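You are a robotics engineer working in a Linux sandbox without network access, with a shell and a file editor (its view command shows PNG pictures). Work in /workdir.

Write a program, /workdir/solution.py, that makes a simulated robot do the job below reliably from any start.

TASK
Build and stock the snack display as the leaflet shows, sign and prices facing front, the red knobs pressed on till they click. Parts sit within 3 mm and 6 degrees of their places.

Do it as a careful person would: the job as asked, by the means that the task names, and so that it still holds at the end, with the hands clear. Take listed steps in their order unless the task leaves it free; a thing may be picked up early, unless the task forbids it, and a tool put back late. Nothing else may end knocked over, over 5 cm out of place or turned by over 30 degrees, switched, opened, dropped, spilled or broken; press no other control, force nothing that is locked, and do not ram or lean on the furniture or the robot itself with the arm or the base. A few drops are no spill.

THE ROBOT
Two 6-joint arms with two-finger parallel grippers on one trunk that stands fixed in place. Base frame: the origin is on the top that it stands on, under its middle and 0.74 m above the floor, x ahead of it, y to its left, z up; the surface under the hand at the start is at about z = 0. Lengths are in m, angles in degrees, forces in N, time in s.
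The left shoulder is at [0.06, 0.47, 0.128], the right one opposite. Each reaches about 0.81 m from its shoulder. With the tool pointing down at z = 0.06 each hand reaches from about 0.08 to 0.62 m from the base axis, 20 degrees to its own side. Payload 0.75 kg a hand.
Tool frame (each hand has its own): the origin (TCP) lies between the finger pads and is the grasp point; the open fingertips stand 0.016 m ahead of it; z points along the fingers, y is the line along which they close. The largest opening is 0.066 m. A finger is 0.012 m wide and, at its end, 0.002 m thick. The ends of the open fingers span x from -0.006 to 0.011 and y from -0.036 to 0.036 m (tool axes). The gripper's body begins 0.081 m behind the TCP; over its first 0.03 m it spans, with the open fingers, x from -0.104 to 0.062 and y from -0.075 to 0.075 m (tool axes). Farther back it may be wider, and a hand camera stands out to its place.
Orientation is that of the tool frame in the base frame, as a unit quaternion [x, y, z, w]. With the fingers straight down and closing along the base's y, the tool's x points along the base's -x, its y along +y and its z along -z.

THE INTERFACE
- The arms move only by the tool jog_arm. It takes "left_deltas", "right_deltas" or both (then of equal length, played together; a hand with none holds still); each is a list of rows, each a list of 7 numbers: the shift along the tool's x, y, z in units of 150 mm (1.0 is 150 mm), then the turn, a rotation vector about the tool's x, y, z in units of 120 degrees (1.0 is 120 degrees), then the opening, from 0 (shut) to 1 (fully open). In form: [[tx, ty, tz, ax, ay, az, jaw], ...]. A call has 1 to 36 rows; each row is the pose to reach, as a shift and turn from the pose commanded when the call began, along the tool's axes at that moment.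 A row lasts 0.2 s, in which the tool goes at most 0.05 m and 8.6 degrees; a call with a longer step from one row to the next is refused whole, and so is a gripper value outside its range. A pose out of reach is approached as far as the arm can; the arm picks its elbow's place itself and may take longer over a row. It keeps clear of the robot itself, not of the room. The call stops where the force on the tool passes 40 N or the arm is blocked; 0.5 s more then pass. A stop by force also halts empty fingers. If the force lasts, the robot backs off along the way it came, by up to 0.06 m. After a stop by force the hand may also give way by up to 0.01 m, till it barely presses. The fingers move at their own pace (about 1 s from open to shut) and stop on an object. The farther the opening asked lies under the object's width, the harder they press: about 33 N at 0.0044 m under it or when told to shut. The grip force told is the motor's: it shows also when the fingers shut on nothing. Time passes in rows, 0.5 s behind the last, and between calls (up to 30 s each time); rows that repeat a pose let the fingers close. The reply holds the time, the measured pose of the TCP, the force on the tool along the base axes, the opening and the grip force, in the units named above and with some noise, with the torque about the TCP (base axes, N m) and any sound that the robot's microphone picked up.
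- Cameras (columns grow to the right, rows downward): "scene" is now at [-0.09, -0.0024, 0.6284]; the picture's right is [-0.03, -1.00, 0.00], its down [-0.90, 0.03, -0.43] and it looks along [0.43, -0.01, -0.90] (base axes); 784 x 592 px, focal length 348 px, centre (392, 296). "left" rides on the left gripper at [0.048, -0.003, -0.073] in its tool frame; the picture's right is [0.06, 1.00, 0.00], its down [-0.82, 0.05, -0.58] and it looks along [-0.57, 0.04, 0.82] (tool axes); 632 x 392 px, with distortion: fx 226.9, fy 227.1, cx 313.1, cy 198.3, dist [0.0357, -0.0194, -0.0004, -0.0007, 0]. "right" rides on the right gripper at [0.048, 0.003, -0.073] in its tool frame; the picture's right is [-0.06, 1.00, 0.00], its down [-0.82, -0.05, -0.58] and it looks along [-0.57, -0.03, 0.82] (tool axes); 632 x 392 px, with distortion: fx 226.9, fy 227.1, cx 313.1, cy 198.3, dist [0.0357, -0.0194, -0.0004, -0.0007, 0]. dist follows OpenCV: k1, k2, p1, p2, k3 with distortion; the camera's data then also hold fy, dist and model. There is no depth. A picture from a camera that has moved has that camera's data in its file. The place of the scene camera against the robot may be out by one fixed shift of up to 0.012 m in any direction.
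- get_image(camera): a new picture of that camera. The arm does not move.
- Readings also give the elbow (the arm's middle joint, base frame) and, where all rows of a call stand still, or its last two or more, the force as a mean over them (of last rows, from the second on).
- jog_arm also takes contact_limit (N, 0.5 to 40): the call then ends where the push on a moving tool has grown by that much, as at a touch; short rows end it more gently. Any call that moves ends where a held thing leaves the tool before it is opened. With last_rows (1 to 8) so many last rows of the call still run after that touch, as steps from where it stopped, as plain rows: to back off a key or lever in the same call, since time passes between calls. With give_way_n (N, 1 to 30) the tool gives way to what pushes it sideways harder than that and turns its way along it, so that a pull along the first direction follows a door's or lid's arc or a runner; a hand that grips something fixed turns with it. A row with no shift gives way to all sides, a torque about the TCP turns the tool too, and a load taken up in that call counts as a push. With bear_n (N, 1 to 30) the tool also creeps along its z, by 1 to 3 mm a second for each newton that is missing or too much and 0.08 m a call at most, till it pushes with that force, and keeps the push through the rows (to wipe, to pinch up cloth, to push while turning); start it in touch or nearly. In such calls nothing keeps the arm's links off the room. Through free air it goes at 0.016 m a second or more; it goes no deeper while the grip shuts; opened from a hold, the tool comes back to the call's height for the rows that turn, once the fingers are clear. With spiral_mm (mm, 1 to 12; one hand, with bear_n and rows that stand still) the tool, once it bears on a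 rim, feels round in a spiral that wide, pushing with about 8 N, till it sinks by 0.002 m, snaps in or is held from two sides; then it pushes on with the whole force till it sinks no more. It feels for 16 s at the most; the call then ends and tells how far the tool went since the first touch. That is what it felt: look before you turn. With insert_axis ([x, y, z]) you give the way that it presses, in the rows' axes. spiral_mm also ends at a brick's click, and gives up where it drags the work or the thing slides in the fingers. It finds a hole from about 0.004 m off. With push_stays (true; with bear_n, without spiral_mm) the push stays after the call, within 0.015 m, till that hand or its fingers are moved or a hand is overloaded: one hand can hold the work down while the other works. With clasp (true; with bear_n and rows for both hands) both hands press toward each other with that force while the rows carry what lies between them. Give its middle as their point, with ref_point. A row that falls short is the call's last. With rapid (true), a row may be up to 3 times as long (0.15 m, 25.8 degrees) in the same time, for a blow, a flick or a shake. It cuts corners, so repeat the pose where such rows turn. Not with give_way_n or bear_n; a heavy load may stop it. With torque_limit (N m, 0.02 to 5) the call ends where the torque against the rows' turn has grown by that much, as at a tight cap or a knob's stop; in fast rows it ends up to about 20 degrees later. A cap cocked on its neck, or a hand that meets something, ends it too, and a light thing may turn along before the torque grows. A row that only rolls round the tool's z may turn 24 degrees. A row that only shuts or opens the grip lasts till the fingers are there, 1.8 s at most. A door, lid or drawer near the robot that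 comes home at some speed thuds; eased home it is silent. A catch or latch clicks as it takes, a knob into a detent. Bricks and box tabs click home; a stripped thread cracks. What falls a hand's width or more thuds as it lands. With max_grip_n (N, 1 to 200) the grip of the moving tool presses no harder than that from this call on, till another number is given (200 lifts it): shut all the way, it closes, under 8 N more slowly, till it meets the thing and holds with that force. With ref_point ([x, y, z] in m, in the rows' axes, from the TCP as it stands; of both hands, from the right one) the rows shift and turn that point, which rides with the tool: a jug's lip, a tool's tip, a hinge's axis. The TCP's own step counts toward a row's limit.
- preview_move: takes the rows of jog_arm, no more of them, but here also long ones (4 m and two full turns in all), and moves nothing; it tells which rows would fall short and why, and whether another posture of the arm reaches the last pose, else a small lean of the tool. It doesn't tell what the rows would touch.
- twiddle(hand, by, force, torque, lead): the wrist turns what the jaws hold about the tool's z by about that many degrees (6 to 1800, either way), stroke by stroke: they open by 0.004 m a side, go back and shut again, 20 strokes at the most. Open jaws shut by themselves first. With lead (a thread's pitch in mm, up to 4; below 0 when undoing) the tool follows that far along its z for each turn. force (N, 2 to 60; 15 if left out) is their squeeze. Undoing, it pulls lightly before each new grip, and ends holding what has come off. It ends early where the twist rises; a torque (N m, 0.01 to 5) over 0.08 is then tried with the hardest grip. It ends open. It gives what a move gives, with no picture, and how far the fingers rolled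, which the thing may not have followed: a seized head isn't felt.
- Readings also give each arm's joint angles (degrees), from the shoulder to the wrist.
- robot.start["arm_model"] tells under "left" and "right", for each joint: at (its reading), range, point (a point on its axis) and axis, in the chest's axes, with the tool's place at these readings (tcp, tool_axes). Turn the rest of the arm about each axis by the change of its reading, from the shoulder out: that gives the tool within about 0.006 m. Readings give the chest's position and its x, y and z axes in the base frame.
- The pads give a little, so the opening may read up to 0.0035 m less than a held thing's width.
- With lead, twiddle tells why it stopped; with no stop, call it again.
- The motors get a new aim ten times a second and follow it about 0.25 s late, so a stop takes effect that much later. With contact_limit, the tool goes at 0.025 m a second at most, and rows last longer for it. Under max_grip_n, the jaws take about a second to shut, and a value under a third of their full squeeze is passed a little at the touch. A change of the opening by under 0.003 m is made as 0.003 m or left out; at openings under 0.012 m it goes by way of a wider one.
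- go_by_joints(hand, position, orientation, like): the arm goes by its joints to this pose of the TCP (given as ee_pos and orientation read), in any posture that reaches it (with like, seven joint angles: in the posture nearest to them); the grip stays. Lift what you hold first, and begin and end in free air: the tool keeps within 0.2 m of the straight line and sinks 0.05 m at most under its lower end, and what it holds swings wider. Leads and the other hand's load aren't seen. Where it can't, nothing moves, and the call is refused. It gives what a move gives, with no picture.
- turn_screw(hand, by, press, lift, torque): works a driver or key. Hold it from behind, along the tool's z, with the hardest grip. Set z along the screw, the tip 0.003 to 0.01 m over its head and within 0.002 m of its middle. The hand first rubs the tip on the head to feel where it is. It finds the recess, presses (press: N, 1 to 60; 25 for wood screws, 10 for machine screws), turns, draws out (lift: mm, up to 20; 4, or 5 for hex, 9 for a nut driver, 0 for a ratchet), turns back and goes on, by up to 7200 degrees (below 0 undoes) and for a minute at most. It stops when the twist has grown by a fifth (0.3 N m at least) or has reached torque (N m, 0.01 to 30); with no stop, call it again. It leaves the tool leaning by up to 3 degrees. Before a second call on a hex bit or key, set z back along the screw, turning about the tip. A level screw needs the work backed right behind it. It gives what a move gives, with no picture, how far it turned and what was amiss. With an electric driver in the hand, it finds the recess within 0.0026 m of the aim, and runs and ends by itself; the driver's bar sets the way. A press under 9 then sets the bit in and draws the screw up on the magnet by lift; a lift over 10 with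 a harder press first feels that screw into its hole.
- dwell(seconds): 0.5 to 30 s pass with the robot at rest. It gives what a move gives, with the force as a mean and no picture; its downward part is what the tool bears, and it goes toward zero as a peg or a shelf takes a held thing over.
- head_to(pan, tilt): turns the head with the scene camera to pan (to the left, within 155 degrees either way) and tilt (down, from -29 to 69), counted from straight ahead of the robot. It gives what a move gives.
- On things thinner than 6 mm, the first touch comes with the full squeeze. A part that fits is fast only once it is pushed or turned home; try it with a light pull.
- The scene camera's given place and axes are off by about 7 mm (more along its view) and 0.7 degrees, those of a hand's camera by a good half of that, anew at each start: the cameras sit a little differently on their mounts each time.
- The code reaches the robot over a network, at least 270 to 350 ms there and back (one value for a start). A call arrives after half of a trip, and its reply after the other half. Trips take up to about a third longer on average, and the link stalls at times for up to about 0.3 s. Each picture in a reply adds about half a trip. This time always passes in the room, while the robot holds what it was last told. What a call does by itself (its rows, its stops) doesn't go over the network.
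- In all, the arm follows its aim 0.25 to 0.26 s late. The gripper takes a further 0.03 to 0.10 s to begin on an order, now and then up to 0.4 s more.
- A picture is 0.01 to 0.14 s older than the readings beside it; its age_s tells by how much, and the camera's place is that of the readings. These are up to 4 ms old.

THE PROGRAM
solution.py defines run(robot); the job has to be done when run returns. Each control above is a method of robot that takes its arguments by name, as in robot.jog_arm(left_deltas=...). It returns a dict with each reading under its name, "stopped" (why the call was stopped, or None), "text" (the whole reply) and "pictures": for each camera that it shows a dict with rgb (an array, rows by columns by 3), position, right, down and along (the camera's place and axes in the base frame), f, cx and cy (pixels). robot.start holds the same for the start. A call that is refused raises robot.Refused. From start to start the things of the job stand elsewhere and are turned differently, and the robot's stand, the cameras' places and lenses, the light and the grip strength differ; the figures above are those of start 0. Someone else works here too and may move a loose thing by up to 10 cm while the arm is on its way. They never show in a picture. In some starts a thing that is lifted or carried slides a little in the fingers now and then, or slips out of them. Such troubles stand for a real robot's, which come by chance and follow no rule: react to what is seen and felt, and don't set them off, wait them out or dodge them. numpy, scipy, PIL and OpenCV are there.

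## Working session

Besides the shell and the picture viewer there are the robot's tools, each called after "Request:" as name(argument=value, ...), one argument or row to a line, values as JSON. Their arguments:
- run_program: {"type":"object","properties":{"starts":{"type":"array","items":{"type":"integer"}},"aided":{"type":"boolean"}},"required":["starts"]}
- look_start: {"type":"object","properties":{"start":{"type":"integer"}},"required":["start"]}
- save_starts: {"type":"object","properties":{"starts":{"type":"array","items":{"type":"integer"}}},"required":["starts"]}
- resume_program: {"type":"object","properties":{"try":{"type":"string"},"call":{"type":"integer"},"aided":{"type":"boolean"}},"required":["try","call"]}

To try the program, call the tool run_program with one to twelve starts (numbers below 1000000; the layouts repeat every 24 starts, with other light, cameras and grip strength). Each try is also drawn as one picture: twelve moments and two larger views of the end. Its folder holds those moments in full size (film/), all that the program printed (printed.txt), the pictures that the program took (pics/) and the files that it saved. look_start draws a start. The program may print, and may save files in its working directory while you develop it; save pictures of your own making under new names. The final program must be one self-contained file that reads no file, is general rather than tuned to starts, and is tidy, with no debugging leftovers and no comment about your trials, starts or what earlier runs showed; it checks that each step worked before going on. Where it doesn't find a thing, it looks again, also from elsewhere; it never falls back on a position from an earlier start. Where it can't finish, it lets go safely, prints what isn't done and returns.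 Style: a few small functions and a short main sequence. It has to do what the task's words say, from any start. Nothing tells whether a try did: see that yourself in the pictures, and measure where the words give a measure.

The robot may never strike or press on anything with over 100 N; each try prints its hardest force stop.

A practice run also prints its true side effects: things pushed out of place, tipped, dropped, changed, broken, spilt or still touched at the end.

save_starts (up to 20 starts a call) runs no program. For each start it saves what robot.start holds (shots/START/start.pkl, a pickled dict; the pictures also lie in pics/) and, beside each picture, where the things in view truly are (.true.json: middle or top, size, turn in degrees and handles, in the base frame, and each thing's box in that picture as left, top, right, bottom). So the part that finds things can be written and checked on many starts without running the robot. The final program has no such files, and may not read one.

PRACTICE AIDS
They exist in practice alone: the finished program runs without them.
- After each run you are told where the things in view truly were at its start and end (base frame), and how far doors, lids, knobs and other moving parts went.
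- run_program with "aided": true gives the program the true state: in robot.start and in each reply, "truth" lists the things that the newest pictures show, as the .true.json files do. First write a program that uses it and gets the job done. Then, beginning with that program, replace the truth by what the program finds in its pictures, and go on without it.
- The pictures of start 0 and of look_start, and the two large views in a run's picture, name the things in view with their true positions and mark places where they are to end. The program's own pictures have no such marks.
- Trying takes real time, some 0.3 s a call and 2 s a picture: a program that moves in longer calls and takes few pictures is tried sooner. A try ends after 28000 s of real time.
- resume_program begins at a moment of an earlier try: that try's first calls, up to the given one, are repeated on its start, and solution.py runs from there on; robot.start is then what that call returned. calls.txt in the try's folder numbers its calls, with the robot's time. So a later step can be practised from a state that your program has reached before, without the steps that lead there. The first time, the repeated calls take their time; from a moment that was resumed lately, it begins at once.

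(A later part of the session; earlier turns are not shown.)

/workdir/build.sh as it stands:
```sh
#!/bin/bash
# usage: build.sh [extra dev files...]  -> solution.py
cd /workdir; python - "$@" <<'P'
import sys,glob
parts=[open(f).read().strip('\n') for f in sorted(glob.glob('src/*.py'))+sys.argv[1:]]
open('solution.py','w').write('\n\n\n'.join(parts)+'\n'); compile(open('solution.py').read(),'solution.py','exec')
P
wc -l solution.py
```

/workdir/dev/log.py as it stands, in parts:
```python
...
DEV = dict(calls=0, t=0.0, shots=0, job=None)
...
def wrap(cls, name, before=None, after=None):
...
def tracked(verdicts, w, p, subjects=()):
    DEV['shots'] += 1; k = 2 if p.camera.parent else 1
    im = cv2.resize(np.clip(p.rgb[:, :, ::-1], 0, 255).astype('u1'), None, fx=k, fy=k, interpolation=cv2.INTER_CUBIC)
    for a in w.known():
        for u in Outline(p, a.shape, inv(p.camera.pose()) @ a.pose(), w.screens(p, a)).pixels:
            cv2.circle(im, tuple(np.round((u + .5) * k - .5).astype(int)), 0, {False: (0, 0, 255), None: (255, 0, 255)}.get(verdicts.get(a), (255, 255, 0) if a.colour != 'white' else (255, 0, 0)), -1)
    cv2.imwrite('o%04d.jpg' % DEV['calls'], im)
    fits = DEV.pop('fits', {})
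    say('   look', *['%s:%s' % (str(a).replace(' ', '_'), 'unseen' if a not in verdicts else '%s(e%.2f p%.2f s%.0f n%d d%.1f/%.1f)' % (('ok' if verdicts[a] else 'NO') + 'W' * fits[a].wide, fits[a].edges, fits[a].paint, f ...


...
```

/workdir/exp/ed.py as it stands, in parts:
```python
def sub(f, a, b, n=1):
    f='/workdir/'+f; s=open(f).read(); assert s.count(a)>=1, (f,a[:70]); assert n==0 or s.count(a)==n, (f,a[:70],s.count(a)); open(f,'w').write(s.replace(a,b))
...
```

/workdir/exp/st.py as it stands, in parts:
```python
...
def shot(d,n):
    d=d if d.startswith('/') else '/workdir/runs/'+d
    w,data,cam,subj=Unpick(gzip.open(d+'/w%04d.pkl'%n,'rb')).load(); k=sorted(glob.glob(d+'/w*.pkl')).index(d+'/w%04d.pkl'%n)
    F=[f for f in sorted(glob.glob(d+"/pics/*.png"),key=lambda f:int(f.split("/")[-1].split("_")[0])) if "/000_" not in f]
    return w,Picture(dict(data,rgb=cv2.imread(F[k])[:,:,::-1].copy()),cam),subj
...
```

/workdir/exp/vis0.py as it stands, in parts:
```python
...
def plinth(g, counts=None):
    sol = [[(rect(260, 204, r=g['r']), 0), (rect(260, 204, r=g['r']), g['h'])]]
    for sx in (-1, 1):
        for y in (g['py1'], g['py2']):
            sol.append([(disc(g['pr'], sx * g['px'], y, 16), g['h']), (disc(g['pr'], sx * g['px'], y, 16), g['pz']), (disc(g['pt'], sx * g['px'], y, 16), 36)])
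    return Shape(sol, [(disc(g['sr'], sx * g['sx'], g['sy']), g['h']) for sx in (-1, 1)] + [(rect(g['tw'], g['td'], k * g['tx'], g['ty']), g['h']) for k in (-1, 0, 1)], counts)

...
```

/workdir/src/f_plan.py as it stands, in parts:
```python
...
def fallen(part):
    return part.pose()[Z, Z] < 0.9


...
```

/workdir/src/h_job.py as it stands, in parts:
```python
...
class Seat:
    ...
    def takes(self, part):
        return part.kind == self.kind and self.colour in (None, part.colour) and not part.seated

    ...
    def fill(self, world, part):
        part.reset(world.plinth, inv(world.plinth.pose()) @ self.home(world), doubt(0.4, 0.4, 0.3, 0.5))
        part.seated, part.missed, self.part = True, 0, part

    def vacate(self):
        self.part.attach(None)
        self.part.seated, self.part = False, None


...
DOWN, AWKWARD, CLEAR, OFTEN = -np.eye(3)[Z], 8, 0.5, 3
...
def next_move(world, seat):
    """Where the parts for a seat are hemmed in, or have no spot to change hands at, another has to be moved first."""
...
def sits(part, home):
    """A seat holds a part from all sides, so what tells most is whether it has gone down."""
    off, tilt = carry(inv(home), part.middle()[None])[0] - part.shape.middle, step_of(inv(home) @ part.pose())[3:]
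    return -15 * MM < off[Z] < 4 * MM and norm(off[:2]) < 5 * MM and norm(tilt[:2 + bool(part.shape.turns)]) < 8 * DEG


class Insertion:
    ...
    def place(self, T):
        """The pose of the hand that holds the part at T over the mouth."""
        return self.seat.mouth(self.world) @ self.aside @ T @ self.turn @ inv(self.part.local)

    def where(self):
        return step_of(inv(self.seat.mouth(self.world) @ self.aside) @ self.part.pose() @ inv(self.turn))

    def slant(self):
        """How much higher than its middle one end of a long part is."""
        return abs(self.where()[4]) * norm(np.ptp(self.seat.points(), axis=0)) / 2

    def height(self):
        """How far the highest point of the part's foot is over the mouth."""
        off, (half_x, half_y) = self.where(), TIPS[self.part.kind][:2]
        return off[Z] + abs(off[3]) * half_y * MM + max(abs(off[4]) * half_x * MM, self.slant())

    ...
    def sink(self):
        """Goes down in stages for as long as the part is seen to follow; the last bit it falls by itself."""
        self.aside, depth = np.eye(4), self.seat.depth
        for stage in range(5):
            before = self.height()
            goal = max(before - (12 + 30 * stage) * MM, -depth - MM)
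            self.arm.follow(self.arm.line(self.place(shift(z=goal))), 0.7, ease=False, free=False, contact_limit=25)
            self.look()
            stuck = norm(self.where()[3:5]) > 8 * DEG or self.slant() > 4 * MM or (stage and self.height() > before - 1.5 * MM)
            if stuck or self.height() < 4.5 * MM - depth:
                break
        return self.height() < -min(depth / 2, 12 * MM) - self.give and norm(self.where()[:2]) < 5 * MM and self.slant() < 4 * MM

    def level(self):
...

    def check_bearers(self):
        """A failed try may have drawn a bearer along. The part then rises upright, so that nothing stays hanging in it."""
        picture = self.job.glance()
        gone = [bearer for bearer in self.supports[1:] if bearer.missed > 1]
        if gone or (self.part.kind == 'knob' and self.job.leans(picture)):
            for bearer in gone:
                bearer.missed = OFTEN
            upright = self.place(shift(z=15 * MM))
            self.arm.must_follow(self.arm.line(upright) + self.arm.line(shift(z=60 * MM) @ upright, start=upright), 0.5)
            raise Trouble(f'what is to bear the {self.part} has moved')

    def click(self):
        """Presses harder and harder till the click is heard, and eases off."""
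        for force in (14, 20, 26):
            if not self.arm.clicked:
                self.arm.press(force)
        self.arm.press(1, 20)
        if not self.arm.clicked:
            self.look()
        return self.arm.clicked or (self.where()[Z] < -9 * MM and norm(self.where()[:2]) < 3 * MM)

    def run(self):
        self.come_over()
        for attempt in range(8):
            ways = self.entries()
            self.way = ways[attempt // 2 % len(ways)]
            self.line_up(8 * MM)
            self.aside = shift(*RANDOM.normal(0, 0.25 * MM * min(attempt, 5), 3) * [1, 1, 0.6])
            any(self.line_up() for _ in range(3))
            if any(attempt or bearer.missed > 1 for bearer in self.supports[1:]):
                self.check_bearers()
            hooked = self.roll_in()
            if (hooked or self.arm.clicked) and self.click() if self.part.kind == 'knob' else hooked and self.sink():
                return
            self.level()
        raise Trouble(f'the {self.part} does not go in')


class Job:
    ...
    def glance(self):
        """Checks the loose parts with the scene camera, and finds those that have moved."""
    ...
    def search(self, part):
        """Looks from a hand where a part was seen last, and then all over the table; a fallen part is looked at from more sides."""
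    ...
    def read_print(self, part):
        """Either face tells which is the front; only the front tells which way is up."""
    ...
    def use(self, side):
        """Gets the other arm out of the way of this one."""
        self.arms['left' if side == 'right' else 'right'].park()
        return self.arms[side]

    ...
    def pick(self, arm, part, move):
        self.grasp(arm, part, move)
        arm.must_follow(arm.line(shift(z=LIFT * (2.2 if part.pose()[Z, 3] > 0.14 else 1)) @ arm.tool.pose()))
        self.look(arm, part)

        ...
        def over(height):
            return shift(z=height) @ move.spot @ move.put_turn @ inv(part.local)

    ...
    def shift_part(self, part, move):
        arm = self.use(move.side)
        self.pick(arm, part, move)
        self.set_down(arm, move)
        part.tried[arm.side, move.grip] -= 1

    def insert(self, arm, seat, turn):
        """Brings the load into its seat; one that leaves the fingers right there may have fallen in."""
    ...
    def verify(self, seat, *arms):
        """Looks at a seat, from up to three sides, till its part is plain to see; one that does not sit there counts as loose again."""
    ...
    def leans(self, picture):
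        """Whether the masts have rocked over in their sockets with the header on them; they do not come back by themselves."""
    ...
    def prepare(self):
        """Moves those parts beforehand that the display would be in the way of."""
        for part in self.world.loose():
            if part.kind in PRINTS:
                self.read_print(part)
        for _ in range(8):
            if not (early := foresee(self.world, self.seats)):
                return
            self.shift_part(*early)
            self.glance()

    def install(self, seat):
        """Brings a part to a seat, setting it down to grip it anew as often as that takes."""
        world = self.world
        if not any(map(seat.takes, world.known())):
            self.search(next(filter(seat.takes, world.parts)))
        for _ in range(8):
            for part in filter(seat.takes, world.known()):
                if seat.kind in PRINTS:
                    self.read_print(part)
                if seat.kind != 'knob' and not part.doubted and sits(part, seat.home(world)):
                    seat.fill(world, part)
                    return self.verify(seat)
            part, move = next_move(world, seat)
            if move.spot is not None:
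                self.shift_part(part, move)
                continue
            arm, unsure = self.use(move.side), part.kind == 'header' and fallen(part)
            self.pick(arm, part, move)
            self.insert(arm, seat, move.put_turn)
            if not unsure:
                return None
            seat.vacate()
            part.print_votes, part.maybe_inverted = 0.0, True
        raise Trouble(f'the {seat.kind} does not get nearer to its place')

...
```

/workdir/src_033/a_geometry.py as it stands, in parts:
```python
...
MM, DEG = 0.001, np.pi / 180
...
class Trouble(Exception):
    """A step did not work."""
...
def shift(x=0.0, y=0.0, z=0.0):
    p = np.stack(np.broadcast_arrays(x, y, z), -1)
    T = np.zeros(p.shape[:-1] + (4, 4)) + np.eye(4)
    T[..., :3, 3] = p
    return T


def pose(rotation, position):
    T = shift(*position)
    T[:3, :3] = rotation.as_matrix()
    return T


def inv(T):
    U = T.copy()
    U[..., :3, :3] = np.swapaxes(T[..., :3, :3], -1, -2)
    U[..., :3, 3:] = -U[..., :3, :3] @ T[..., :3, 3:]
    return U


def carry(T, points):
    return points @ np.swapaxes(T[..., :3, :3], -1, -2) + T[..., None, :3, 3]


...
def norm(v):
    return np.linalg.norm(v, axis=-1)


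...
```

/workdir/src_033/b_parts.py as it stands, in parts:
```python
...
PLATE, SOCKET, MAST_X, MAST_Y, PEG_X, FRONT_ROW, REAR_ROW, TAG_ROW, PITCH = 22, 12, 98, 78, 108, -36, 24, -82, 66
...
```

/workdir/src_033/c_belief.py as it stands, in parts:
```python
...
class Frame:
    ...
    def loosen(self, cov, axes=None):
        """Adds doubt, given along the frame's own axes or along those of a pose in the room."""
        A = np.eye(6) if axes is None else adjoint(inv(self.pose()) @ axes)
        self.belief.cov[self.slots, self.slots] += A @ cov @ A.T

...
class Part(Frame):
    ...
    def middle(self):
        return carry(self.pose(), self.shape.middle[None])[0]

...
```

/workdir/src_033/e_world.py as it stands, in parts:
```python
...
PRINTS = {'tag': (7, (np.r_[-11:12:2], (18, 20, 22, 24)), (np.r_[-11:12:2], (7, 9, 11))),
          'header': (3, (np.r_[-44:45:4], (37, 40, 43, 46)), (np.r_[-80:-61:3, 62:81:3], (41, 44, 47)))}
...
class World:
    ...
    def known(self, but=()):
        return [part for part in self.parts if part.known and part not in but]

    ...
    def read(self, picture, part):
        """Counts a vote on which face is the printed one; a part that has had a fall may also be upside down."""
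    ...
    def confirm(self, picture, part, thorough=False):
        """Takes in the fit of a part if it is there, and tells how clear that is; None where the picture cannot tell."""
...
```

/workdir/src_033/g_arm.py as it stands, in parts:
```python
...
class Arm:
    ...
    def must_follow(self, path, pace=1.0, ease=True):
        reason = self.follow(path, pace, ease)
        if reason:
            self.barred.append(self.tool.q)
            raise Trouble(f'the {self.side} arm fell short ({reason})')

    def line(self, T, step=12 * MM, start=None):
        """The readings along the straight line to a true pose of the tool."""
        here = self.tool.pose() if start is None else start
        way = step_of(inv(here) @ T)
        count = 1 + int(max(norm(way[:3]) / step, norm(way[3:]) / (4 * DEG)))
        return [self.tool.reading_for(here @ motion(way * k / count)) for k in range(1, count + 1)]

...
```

```bash
cd /workdir && for r in runs/02[6-9]_* runs/03[0-3]_*; do [ -f $r/log.txt ] && awk -v R=$r '/=====/{seat=$4" "$5" "$6} /sunk False|rolled False/{print R, seat, $1, $4,$5,$6,$7,$8,$9, $(NF-1), $NF}' $r/log.txt; done > /tmp/retries.txt; ls -d runs/02[6-9]_*/log.txt runs/03[0-3]_*/log.txt | wc -l; grep header /tmp/retries.txt; echo; grep -v header /tmp/retries.txt | grep "sunk" | cut -c6-; echo; grep -v header /tmp/retries.txt | grep -c rolled
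```

```text
51
runs/027_start52 header   164 [1.2, 1.2, -1.6, -0.5, 0.8, -0.4] rolled False
runs/027_start52 header   173 [1.0, 2.4, 0.2, 2.5, 0.1, -0.1] rolled False
runs/027_start52 header   185 [0.4, 2.4, -1.1, 1.0, 0.9, -0.2] rolled False
runs/027_start52 header   194 [1.7, -1.9, -0.4, 1.1, 0.2, 0.3] rolled False
runs/027_start52 header   202 [2.8, 1.4, 0.9, 3.0, 0.1, -0.1] rolled False
runs/027_start55 header   113 [-2.2, 1.4, -4.0, 0.0, 1.9, -0.6] rolled False
runs/027_start58 header   151 [-2.2, -0.5, -5.3, 0.7, 1.9, 0.0] rolled False
runs/027_start58 header   158 [-1.4, -0.7, 0.0, 6.3, -0.8, -0.2] rolled False
runs/027_start58 header   168 [-0.6, -0.8, 0.8, 3.9, -0.3, -0.0] rolled False
runs/027_start59 header   182 [2.2, 0.7, -0.0, 6.1, 0.1, 0.2] rolled False
runs/028_start66 header   189 [-3.7, -1.6, -7.6, 0.1, 4.2, 0.6] rolled False
runs/028_start67 header   134 [0.3, 0.9, -13.0, 2.5, -3.9, 0.8] sunk False
runs/028_start67 header   176 [1.1, -0.9, -2.9, 0.1, -3.2, -0.2] rolled False
runs/028_start67 header   185 [1.2, -1.4, -1.8, -0.2, -2.7, -0.2] rolled False
runs/028_start67 header   198 [1.6, -0.7, -3.2, -0.0, -3.6, -0.1] rolled False
runs/028_start67 header   207 [2.0, -0.9, -3.4, -0.3, -3.4, 0.2] rolled False
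runs/030_start76 header   144 [0.2, 0.7, -1.4, -0.8, 0.6, -0.2] rolled False
runs/030_start77 header   106 [-0.5, -3.2, 10.5, 20.9, -0.9, -0.1] rolled False
runs/032_start84 header   103 [2.0, 1.2, -7.4, -0.4, -4.4, -0.1] rolled False
runs/032_start84 header   115 [-1.0, 0.0, -6.7, 0.2, 5.3, -0.2] rolled False
runs/032_start84 header   127 [2.0, -0.3, -5.3, -0.4, -2.6, -0.0] rolled False
runs/032_start84 header   136 [-1.4, 0.5, 1.1, -3.8, 0.7, 0.1] rolled False
runs/032_start86 header   171 [-5.9, 1.3, -12.1, 1.1, 6.9, -0.2] rolled False
runs/032_start86 header   183 [1.1, 2.2, -6.6, 1.2, 4.5, -0.8] rolled False
runs/032_start86 header   191 [-2.7, -0.9, 9.0, 13.1, 0.3, 0.0] rolled False
runs/032_start89 header   185 [-5.4, 0.3, -5.5, 0.4, -0.0, 0.4] rolled False
runs/032_start92 header   118 [-1.1, 1.0, -6.1, -0.3, 3.9, 0.4] rolled False

027_start49 upper green bag 562 [0.5, -3.6, -5.3, -13.4, -0.5, 0.1] sunk False
027_start50 lower pink bag 666 [4.4, -1.6, -2.8, -1.4, -0.5, -3.7] sunk False
027_start50 lower pink bag 676 [2.3, 7.5, -22.5, 6.2, -1.3, 0.4] sunk False
027_start50 lower pink bag 693 [-0.8, -2.1, -9.2, -5.3, -0.1, 0.1] sunk False
027_start50 lower pink bag 705 [3.0, -0.9, -8.9, -5.6, 0.1, -0.5] sunk False
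027_start52 blue tag  749 [-0.6, -1.1, -4.3, -1.1, 0.4, 0.0] sunk False
027_start53 upper green bag 349 [1.4, -12.0, -1.9, -28.1, 1.0, -0.1] sunk False
027_start54 right riser  241 [0.4, -0.2, -5.8, -0.0, -1.1, 0.3] sunk False
027_start54 right riser  255 [-0.0, 0.3, -5.3, 0.1, -1.1, 0.7] sunk False
027_start54 lower shelf  302 [0.4, 0.1, -7.6, 0.7, -0.3, 0.0] sunk False
028_start60 right mast  88 [0.1, 0.6, -4.6, 0.2, -0.3, -0.1] sunk False
028_start64 right mast  92 [-0.5, 1.0, -6.1, -0.1, 0.8, -0.1] sunk False
028_start64 right mast  107 [-0.3, 1.1, -6.0, 0.2, 0.9, 0.0] sunk False
028_start67 left mast  55 [1.0, 0.8, -6.0, 0.7, -0.6, 0.0] sunk False
028_start68 blue tag  702 [-0.5, -0.4, -5.2, -0.6, 0.3, 0.0] sunk False
028_start69 left mast  72 [0.7, 0.8, -3.6, 0.6, -0.8, 0.1] sunk False
028_start70 lower blue bag 595 [-4.3, -0.8, -7.2, -1.4, 1.0, -0.2] sunk False
030_start78 right riser  249 [0.6, 0.4, -5.0, 0.2, -0.6, 0.2] sunk False
030_start81 right riser  253 [0.3, 0.1, -6.2, 0.0, -0.4, 0.3] sunk False
032_start85 upper green bag 505 [-2.6, -8.7, -4.6, -23.2, 0.2, 0.6] sunk False
032_start87 lower shelf  384 [0.6, -0.4, -3.6, -0.7, -0.5, 0.0] sunk False
032_start93 upper pink bag 407 [-1.8, -3.1, -1.6, -8.6, -0.2, 0.2] sunk False
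032_start94 right mast  119 [-0.6, -0.2, -6.0, 0.0, 0.9, -0.1] sunk False

391
```

```bash
cd /workdir && for r in runs/02[6-9]_* runs/03[0-3]_*; do [ -f $r/log.txt ] && awk -v R=$r '/=====/{seat=$4} /sunk True/{if(seat=="header")print R, $1, $4,$5,$6,$7,$8,$9}' $r/log.txt; done | cut -c6-; echo; grep -v header /tmp/retries.txt | grep rolled | awk '{print $2,$3,$4}' | sed 's/ [0-9]*$//' | sort | uniq -c | sort -rn | head -20; wc -l runs/033_start99/calls.txt; grep -n "" runs/033_start99/calls.txt | sed -n 100,150p | cut -c1-150
```

```text
027_start48 128 [-1.4, 1.2, -68.2, -0.2, -0.4, -0.1]
027_start49 201 [-0.6, 0.4, -68.9, -0.3, 1.0, -0.2]
027_start50 180 [0.5, -1.5, -67.2, 0.1, -0.1, -0.2]
027_start51 208 [-0.4, 0.9, -64.6, -0.0, -0.1, 0.1]
027_start52 216 [0.4, 0.8, -67.5, -0.3, -0.0, 0.4]
027_start53 113 [-0.4, -0.2, -67.4, -0.0, -0.0, -0.2]
027_start54 120 [0.6, -0.0, -66.6, -0.3, -0.1, -0.4]
027_start55 127 [-3.7, 1.5, -64.8, 0.4, 0.2, 1.1]
027_start56 128 [-1.2, -0.9, -66.5, -0.3, -0.1, 0.2]
027_start57 149 [-0.7, -0.9, -67.0, -0.6, -0.2, -0.2]
027_start58 180 [0.1, 0.9, -67.4, -0.0, -0.5, 0.4]
027_start59 194 [0.1, 1.1, -66.9, -0.3, 0.6, 0.3]
028_start60 132 [0.7, 0.0, -66.7, 0.5, -0.1, 0.3]
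028_start61 386 [-1.1, 0.2, -67.5, -0.2, -0.1, 0.4]
028_start62 138 [-0.9, 0.5, -66.7, 0.1, 0.5, -0.2]
028_start63 124 [0.6, 0.4, -67.0, 0.2, -0.4, 0.0]
028_start64 168 [-1.1, 0.8, -67.4, -0.8, -0.1, 0.1]
028_start65 177 [3.5, 1.3, -68.2, -0.3, 0.3, 0.2]
028_start66 202 [0.3, 0.9, -67.7, -0.0, 0.1, 0.3]
028_start67 147 [-0.3, 0.8, -71.6, -0.8, 0.1, -0.3]
028_start67 220 [0.4, 0.3, -68.7, -0.4, -1.4, -0.3]
028_start68 107 [-1.6, -0.4, -66.9, 0.1, -0.2, 0.2]
028_start69 155 [-0.3, 1.7, -66.0, -0.6, 0.2, 0.7]
028_start70 148 [-0.7, -0.1, -68.4, 0.2, -0.0, 0.1]
028_start71 126 [-1.8, 0.3, -66.5, -0.4, 0.7, 0.7]
030_start72 161 [-1.2, 0.2, -65.8, 0.7, 0.1, -0.3]
030_start73 118 [1.8, 1.6, -68.3, -0.1, -0.4, 0.1]
030_start74 191 [0.0, -0.3, -67.9, 0.4, 0.3, -0.3]
030_start75 246 [1.7, 0.8, -66.7, -0.8, 0.5, 0.0]
030_start76 159 [-0.1, 0.6, -67.6, -0.3, 0.4, -0.0]
030_start77 119 [0.6, 0.1, -68.5, -0.0, -0.4, -0.1]
030_start78 129 [1.0, -0.8, -67.8, -0.2, -0.3, 0.4]
030_start79 121 [-1.2, -0.2, -64.5, -0.2, 0.1, 0.4]
030_start80 110 [-0.5, -1.5, -64.3, 0.2, 0.0, 0.5]
030_start81 131 [0.7, 2.3, -68.8, -0.3, 0.4, 0.6]
030_start82 171 [-0.9, 0.3, -67.0, -0.0, 0.1, 0.2]
030_start83 191 [-0.6, -0.2, -67.0, 0.6, 0.3, -0.7]
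032_start84 153 [-0.1, -0.5, -66.4, 0.3, 0.4, 0.2]
032_start85 220 [-1.3, 0.1, -68.6, 0.0, 0.2, 0.0]
032_start86 206 [-0.1, 0.6, -64.5, -0.6, -0.1, -0.0]
032_start87 208 [0.9, -3.5, -67.9, -0.1, -0.1, -0.6]
032_start88 152 [-0.5, 0.7, -66.8, 0.1, 0.5, -0.3]
032_start89 198 [1.1, 1.3, -66.5, -0.4, -0.3, 0.4]
032_start90 171 [-0.7, -0.5, -68.3, -0.8, 0.1, -0.0]
032_start91 150 [0.9, 0.0, -66.5, 0.3, -0.4, 0.0]
032_start92 132 [-0.6, -0.8, -67.0, 0.4, 0.2, 0.2]
032_start93 133 [-0.5, 1.0, -66.4, -0.2, 0.9, 0.4]
032_start94 180 [-0.4, 0.4, -67.2, 0.1, -0.3, 0.2]
032_start95 116 [0.5, 1.2, -67.8, -0.7, 0.2, 0.2]

     55 right mast
     51 left mast
     36 lower green bag
     35 lower pink bag
     31 upper pink bag
     21 upper blue bag
     21 lower blue bag
     20 right riser
     19 right knob
     18 upper shelf
     17 upper green bag
     16 green tag
     15 blue tag
     11 pink tag
     11 lower shelf
      8 left knob
      6 left riser
733 runs/033_start99/calls.txt
100:100 252.7 s jog_arm
101:101 253.1 s get_image
102:102 255.4 s jog_arm
103:103 255.8 s get_image
104:104 257.7 s jog_arm
105:105 258.9 s jog_arm
106:106 260.2 s jog_arm
107:107 261.5 s jog_arm
108:108 261.8 s get_image
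109:109 265.5 s jog_arm
110:110 267.2 s jog_arm
111:111 267.6 s get_image
112:112 270.0 s jog_arm
113:113 270.4 s get_image
114:114 272.6 s jog_arm
115:115 273.9 s jog_arm
116:116 275.2 s jog_arm
117:117 276.5 s jog_arm
118:118 277.9 s jog_arm
119:119 278.4 s get_image
120:120 282.1 s jog_arm
121:121 283.8 s jog_arm
122:122 284.1 s get_image
123:123 286.5 s jog_arm
124:124 286.8 s get_image
125:125 289.0 s jog_arm
126:126 289.3 s get_image
127:127 291.3 s jog_arm
128:128 292.7 s jog_arm
129:129 294.0 s jog_arm
130:130 295.3 s jog_arm
131:131 296.6 s jog_arm
132:132 296.9 s get_image
133:133 299.3 s jog_arm
134:134 299.6 s get_image
135:135 301.7 s jog_arm
136:136 304.0 s jog_arm
137:137 304.3 s get_image
138:138 305.4 s get_image
139:139 311.6 s jog_arm
140:140 312.9 s jog_arm
141:141 317.9 s jog_arm
142:142 318.3 s get_image
143:143 321.8 s jog_arm
144:144 323.6 s jog_arm
145:145 325.5 s jog_arm
146:146 327.2 s jog_arm
147:147 329.2 s jog_arm
148:148 329.6 s get_image
149:149 338.0 s jog_arm
150:150 342.2 s jog_arm
```

```bash
cd /workdir && cat exp/st.py exp/ed.py; cat exp/lean.py | head -40; sed -n 200,224p src/e_world.py; ls runs/032_start84 | head -8; ls runs/032_start84/w*.pkl | wc -l
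```

```text
exec(open('/workdir/exp/lib.py').read())
exec(open('/workdir/dev/log.py').read().split('class Counted')[0])
def state(d,n): return Unpick(gzip.open((d if d.startswith('/') else '/workdir/runs/'+d)+'/state%04d.pkl'%n,'rb')).load()
def six(T): x = step_of(T); return np.r_[x[:3] / MM, x[3:] / DEG].round(1)
def why(w,part,place,rise=LIFT,play=PICK_PLAY,n=6):
    room=Room.of(w,[part]); out=[]
    for side in SIDES:
        for g in GRIPS[part.kind]:
            T=place@ALIKE[part.kind]@g.pose
            S=np.stack([T,T@shift(z=-g.back),shift(z=rise)@T],1); q=readings(w,side,S)
            over=np.nan_to_num(np.maximum(JOINT_LOW-q,q-JOINT_HIGH-AT_A_PINCH),nan=9).max(1)/DEG
            for k in range(len(T)):
                if over[k].max()<25:
                    a,b=arm_gaps(room,side,inverse(side,S[k]),opening_for(g.width,play)); G=g.pose
                    out.append((max(over[k].max(),3-a.min()/MM,-b.min()/MM*2),side,round(g.width/MM),(G[[0,2],3]/MM).round(),round(np.arctan2(G[2,0],-G[2,2])/DEG),'over',over[k].round(),'palm',(a/MM).round(),'tips',(b/MM).round(1)))
    for o in sorted(out,key=lambda o:o[0])[:n]: print(*o[1:])
def shot(d,n):
    d=d if d.startswith('/') else '/workdir/runs/'+d
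    w,data,cam,subj=Unpick(gzip.open(d+'/w%04d.pkl'%n,'rb')).load(); k=sorted(glob.glob(d+'/w*.pkl')).index(d+'/w%04d.pkl'%n)
    F=[f for f in sorted(glob.glob(d+"/pics/*.png"),key=lambda f:int(f.split("/")[-1].split("_")[0])) if "/000_" not in f]
    return w,Picture(dict(data,rgb=cv2.imread(F[k])[:,:,::-1].copy()),cam),subj
def gripname(m):
    G = m.grip.pose; p = (G @ shift(x=2 * MM))[:3, 3] / MM
    return '%s w%d@%d,%d lean%d cost%.1f%s' % (m.side, m.grip.width / MM + .5, round(p[0]), round(p[2]), round(np.arctan2(G[2, 0], -G[2, 2]) / DEG), m.cost, '' if getattr(m,'spot',None) is None else ' to %s up %s' % (m.spot[:3, 3].round(3), m.spot[2,:3].round(1)))
def sub(f, a, b, n=1):
    f='/workdir/'+f; s=open(f).read(); assert s.count(a)>=1, (f,a[:70]); assert n==0 or s.count(a)==n, (f,a[:70],s.count(a)); open(f,'w').write(s.replace(a,b))
A,B,C,V,W,F,G,H=['src/'+n+'.py' for n in 'a_geometry b_parts c_belief d_vision e_world f_plan g_arm h_job'.split()]
exec(open('/workdir/exp/st.py').read())
run=sys.argv[1]
for d in sorted(glob.glob('/workdir/runs/%s_start*'%run)):
    L=open(d+'/log.txt').read().split('\n'); on=False; ns=[]
    for a,b in zip(L,L[1:]):
        if '===== left riser' in a: on=True
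        if on and a.endswith('glance'): ns.append(int(b.split()[0]))
    out=[]
    for n in ns[:2]+ns[len(ns)//2:][:1]+ns[-2:]:
        try: w,pic,subj=shot(d,n)
        except Exception as e: out.append('?'); continue
        h=w.parts[1]; home=h.pose(); pivot=w.plinth.pose()@shift(0,MAST_Y*MM,.01)
        h.loosen(np.diag([0,0,0,(4*DEG)**2,0,0]),pivot)
        f=w.fit(pic,h)
        if not f.count: out.append('unseen'); continue
        off=carry(inv(home)@pic.camera.pose()@f.pose,h.shape.middle[None])[0]-h.shape.middle
        out.append('%5.1f(e%.2f p%.2f s%.2f)'%(off[Y]/MM,f.edges,f.paint,f.shown))
    print(d[-2:],*out)
            if not verdicts.get(part) and (verdict := self.confirm(picture, part, part in subjects and picture.camera.parent)) is not None:
                verdicts[part] = verdict
        return verdicts

    def confirm(self, picture, part, thorough=False):
        """Takes in the fit of a part if it is there, and tells how clear that is; None where the picture cannot tell."""
        fit = (self.thorough_fit if thorough else self.fit)(picture, part)
        if fit.count and fit.edges > (0.42 if fit.paint > 0.25 or part.kind == 'plinth' else 0.58) and fit.surprise < 40:
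            self.accept(picture, part, fit)
            part.missed *= fit.count < 45
            return fit.edges * min(1, 0.5 + fit.shown)
        if fit.count > 25 and fit.shown > 0.2:
            part.missed += fit.edges + fit.paint / 2 < 0.5
            return False
        return None


def on_table(picture, pixels):
    C = picture.camera.pose()
    rays = np.c_[(pixels - picture.centre) / picture.focal, np.ones(len(pixels))] @ C[:3, :3].T
    return C[:3, 3] - rays * C[Z, 3] / rays[:, 2:]


def find_leaflet(world, picture):
    """Fits a white sheet that leans back on its long edge, and returns the pixels of the ends of that edge with the lean."""
calls.txt
film
film.png
follows.pkl
log.txt
o0006.jpg
o0008.jpg
o0010.jpg
200
```

```bash
cd /workdir && export OMP_NUM_THREADS=1 && python - <<'P'
exec(open('/workdir/exp/ed.py').read())
s=open('/workdir/'+H).read()
a=s.index("    def check_bearers(self):"); b=s.index("    def click(self):")
s=s[:a]+'''    def check_masts(self):
        """A failed try may have drawn a mast along, or rocked the sign over. The part then rises upright, so that nothing hangs in it."""
        misses = {mast: mast.missed for mast in self.supports[1:]}
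        picture = self.job.glance()
        gone = [mast for mast, count in misses.items() if mast.missed > min(count, 1)]
        if self.job.leans(picture) if self.part.kind == 'knob' else gone:
            for mast in gone:
                mast.missed = OFTEN
            self.arm.must_follow(self.arm.line(self.place(shift(z=20 * MM))), 0.5)
            raise Trouble(f'the masts do not stand ready for the {self.part}')

'''+s[b:]
open('/workdir/'+H,'w').write(s)
sub(H,'''            if any(attempt or bearer.missed > 1 for bearer in self.supports[1:]):
                self.check_bearers()
''','''            if attempt and self.part.kind in ('header', 'knob'):
                self.check_masts()
''')
sub(H,'''        return self.height() < -min(depth / 2, 12 * MM) - self.give and norm(self.where()[:2]) < 5 * MM and self.slant() < 4 * MM
''','''        even = self.slant() < max(4 * MM, -self.height() / 6)
        return even and self.height() < -min(depth / 2, 12 * MM) - self.give and norm(self.where()[:2]) < 5 * MM
''')
a='''        for _ in range(8):
            for part in filter(seat.takes, world.known()):
                if seat.kind in PRINTS:
                    self.read_print(part)
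                if seat.kind != 'knob' and not part.doubted and sits(part, seat.home(world)):
                    seat.fill(world, part)
                    return self.verify(seat)
            part, move = next_move(world, seat)
            if move.spot is not None:
                self.shift_part(part, move)
                continue
            arm, unsure = self.use(move.side), part.kind == 'header' and fallen(part)
            self.pick(arm, part, move)
            self.insert(arm, seat, move.put_turn)
            if not unsure:
                return None
            seat.vacate()
            part.print_votes, part.maybe_inverted = 0.0, True
        raise Trouble(f'the {seat.kind} does not get nearer to its place')
'''
b='''        for _ in range(8):
            self.claim(seat)
            if not seat.part:
                self.deliver(seat, *next_move(self.world, seat))
            if seat.part:
                return
        raise Trouble(f'the {seat.kind} does not get nearer to its place')
'''
sub(H,a,b)
sub(H,'''    def install(self, seat):
        """Brings a part to a seat, setting it down to grip it anew as often as that takes."""
        world = self.world
        if not any(map(seat.takes, world.known())):
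            self.search(next(filter(seat.takes, world.parts)))
''','''    def claim(self, seat):
        """Reads the print of the parts that suit a seat, and takes note if one of them sits there already."""
        for part in filter(seat.takes, self.world.known()):
            if seat.kind in PRINTS:
                self.read_print(part)
            if seat.kind != 'knob' and not (seat.part or part.doubted) and sits(part, seat.home(self.world)):
                seat.fill(self.world, part)
                self.verify(seat)

    def deliver(self, seat, part, move):
        """Makes one move for a seat; a header that lay flat has its print read anew on the masts."""
        if move.spot is not None:
            self.shift_part(part, move)
            return
        arm, unsure = self.use(move.side), part.kind == 'header' and fallen(part)
        self.pick(arm, part, move)
        self.insert(arm, seat, move.put_turn)
        if unsure:
            seat.vacate()
            part.print_votes, part.maybe_inverted = 0.0, True

    def install(self, seat):
        """Brings a part to a seat, setting it down to grip it anew as often as that takes."""
        if not any(map(seat.takes, self.world.known())):
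            self.search(next(filter(seat.takes, self.world.parts)))
''')
P
./build.sh; sed -n '/def install/,/def empty_seats/p' src_033/h_job.py
cat > exp/lean2.py <<'E'
exec(open('/workdir/exp/st.py').read())
run=sys.argv[1]; bad=tot=0
for d in sorted(glob.glob('/workdir/runs/%s_start*'%run)):
    L=open(d+'/log.txt').read().split('\n'); on=False; ns=[]
    for a,b in zip(L,L[1:]):
        if '===== left knob' in a: on=True
        if on and a.endswith('glance'): ns.append(int(b.split()[0]))
    out=[]
    for n in ns:
        try: w,pic,subj=shot(d,n)
        except Exception as e: out.append('?'); continue
        h=w.parts[1]
        if not h.seated: continue
        home=h.pose(); pivot=w.plinth.pose()@shift(0,MAST_Y*MM,.01)
        h.loosen(np.diag(np.square(np.r_[0,0,0,4,2,2]*DEG)),pivot)
        if not w.confirm(pic,h): out.append('-'); continue
        off=carry(inv(home),h.middle()[None])[0]-h.shape.middle; ok=sits(h,home); tot+=1; bad+=not ok
        out.append('%.1f%s'%(norm(off[:2])/MM,'' if ok else '!!'))
    print(d[-2:],*out,flush=True)
print(bad,tot)
E
timeout 400 python exp/lean2.py 032
```

```text
2330 solution.py
    def install(self, seat):
        """Brings a part to a seat, setting it down to grip it anew as often as that takes."""
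        world = self.world
        if not any(map(seat.takes, world.known())):
            self.search(next(filter(seat.takes, world.parts)))
        for part in filter(seat.takes, world.known()):
            if seat.kind != 'knob' and not part.doubted and sits(part, seat.home(world)):
                seat.fill(world, part)
                return self.verify(seat)
        for _ in range(8):
            if seat.kind in PRINTS:
                self.read_print(next(filter(seat.takes, world.known())))
            part, move = next_move(world, seat)
            if move.spot is None:
                arm = self.use(move.side)
                self.pick(arm, part, move)
                return self.insert(arm, seat, move.put_turn)
            self.shift_part(part, move)
        raise Trouble(f'the {seat.kind} does not get nearer to its place')

    def empty_seats(self):
84 0.6 0.5 1.1 0.9 1.2 - 0.6 1.0 0.8 1.2 1.0 1.2 1.0 0.9 0.7 0.1 0.1
85 0.8 0.2 0.1 0.9 1.4 0.3 0.5 1.0 1.0 0.2 0.2 0.7 0.8 0.5 2.3 0.2 1.5 0.4 0.4 0.2 0.8 0.3 0.2
86 1.5 1.0 0.4 1.3 1.0 0.4 0.1 1.9 1.2 0.7 0.6 0.1 - 1.7 2.1 1.0 0.7 1.3 0.4 0.2
87 - 0.8 2.5 1.0 1.0 0.4 0.4 0.4 1.0 1.0 0.1 0.3 0.1 0.7 0.5 0.1 0.1
88 1.0 0.9 1.4 1.6 3.1 1.9 - 1.5 0.0 1.0 0.7 2.1 0.8 0.8 0.9 0.2 0.1
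89 1.6 2.0 1.6 1.3 2.2 1.9 - 1.9 0.2 0.7 0.3 0.9 0.7 1.5 0.5 0.3 0.2
90 1.4 1.4 0.8 0.8 1.1 0.4 1.1 1.7 1.4 - 1.2 0.8 0.4 0.3 1.6 0.5 1.3 1.6 0.5 0.3
91 0.4 0.2 0.9 1.0 1.6 1.5 - 1.6 1.7 0.8 0.8 0.8 0.8 0.5 0.9 0.1 0.1
92 2.3 0.8 0.9 1.7 0.6 0.5 0.1 1.4 1.2 1.0 1.1 0.3 1.0 1.3 0.1 0.9 0.9 0.2 0.1 0.2
93 0.2 1.7 1.5 0.8 0.7 0.6 - 1.0 - 1.6 0.6 0.6 0.8 0.7 0.9 0.3 0.3
94 2.8 - 1.9 1.7 1.5 1.3 - 1.4 1.3 1.5 1.4 0.9 1.2 1.6 1.2 1.2 1.2
95 0.5 1.4 0.7 0.8 - 1.9 2.4 0.1 1.1 0.6 0.7 1.9 2.0 1.3 1.0 0.3 0.2
0 207
```

```bash
cd /workdir && grep "=====" runs/034_start20/log.txt | head -5; grep "=====" runs/034_start19/log.txt | head -5; cat >> dev/drop.py <<'E'
def limit(j, *a):
    if DEV['calls'] > 330: raise RuntimeError('DEV enough')
for n in ('glance', 'search'): wrap(Job, n, limit)
E
sed -i 's/fits\[a\].paint/getattr(fits[a], "paint", 0)/; s/fits\[a\].edges/getattr(fits[a], "edges", 0)/; s/fits\[a\].surprise/getattr(fits[a], "surprise", 0)/; s/norm(fits\[a\].step\[:3\])/norm(getattr(fits[a], "step", np.zeros(6))[:3])/; s/norm(fits\[a\].step\[3:\])/norm(getattr(fits[a], "step", np.zeros(6))[3:])/' dev/log.py; ./build.sh dev/log.py dev/drop.py
```

```text
  22   69.7 ===== prepare
  37  112.1 ===== left mast
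  61  188.9 ===== right mast
  89  247.5 ===== header
 329  918.1 ===== left mast
  22   72.5 ===== prepare
  31   93.6 ===== left mast
  69  195.4 ===== right mast
  98  253.8 ===== header
 166  434.2 ===== right mast
2520 solution.py
```

```bash
cd /workdir && echo "034_start20 89" > dev/RESUME; cat dev/RESUME
```

```text
034_start20 89
```

Request:
resume_program(
  try="034_start20",
  call=89,
)

```text
start 20: the program ran to its end; ended at 766 s after 217 calls; force stops 0; side effects: none; picture: runs/035_start20/film.png
truly, at the start (base frame, m): display plinth middle [0.321, 0.063, 0.018], turned 86.0 degrees; riser middle [0.271, 0.297, 0.027], turned 10.0 degrees; bag shelf middle [0.327, 0.399, 0.012], turned -88.0 degrees; pink mini bag middle [0.331, -0.273, 0.04], turned -30.0 degrees; green mini bag middle [0.101, -0.232, 0.04], turned -25.0 degrees; blue mini bag middle [0.345, -0.176, 0.04], turned 117.0 degrees; sign mast middle [0.473, -0.111, 0.104], turned -127.0 degrees; riser middle [0.224, 0.508, 0.027], turned 137.0 degrees; bag shelf middle [0.396, 0.365, 0.012], turned -91.0 degrees; pink mini bag middle [0.204, -0.335, 0.04], turned 95.0 degrees; green mini bag middle [0.518, 0.1, 0.04], turned -118.0 degrees; blue mini bag middle [0.251, -0.129, 0.04], turned -150.0 degrees; sign mast middle [0.445, -0.179, 0.104], turned -61.0 degrees; header sign middle [0.567, 0.277, 0.028], turned -19.0 degrees; pink price tag middle [0.321, -0.356, 0.016], turned -58.0 degrees; green price tag middle [0.169, -0.13, 0.016], turned -133.0 degrees
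truly, at the end (base frame, m): display plinth middle [0.321, 0.063, 0.018], turned 86.0 degrees; riser middle [0.271, 0.297, 0.027], turned 10.0 degrees; bag shelf middle [0.327, 0.399, 0.012], turned -88.0 degrees; pink mini bag middle [0.331, -0.273, 0.04], turned -30.0 degrees; green mini bag middle [0.101, -0.232, 0.04], turned -25.0 degrees; blue mini bag middle [0.345, -0.176, 0.04], turned 117.0 degrees; sign mast middle [0.25, 0.167, 0.114], turned 123.0 degrees; riser middle [0.224, 0.508, 0.027], turned 137.0 degrees; bag shelf middle [0.396, 0.365, 0.012], turned -91.0 degrees; pink mini bag middle [0.204, -0.335, 0.04], turned 95.0 degrees; green mini bag middle [0.518, 0.1, 0.04], turned -118.0 degrees; blue mini bag middle [0.251, -0.129, 0.04], turned -150.0 degrees; sign mast middle [0.235, -0.029, 0.114], turned -19.0 degrees; header sign middle [0.243, 0.069, 0.178], turned 86.0 degrees; pink price tag middle [0.321, -0.356, 0.016], turned -58.0 degrees; green price tag middle [0.169, -0.13, 0.016], turned -133.0 degrees
Trouble: the masts do not stand ready for the header
Trouble: the mast does not sit in its place
Not in place: left riser, right riser, lower shelf, upper shelf, upper green bag, upper pink bag, upper blue bag, lower green bag, lower pink bag, lower blue bag, pink tag, green tag, blue tag
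```

```bash
cd /workdir; rm -f dev/RESUME dev/ONLY; grep -v "look\|grip \|approached\|vote \|lined up\|roll " runs/035_start20/log.txt | cut -c1-150 | grep -i "trouble\|=====\|DEV\|snap\|end" ; ./build.sh; rm -rf src_036; cp -r src src_036; cp solution.py exp/solution_036.py; grep -n "DEV\|/workdir\|open(" solution.py; python -m pyflakes solution.py 2>&1 | head; awk 'length>140' solution.py | wc -l
```

```text
  90    0.0 ===== header
 113  294.6 DEV wedge
 122  313.2 TROUBLE in run : the masts do not stand ready for the header
 141  356.6 TROUBLE in verify : the mast does not sit in its place
 156  396.7 ===== right mast
 217  556.0 ===== prepare
 218  556.0 ===== header
 251  640.2 ===== left knob
 274  693.0    reply {'heard': 'snap'}
 278  702.4 ===== right knob
 300  750.4    reply {'heard': 'snap'}
 306  763.8 end; cpu 107
2330 solution.py
python3.13: No module named pyflakes
0
```

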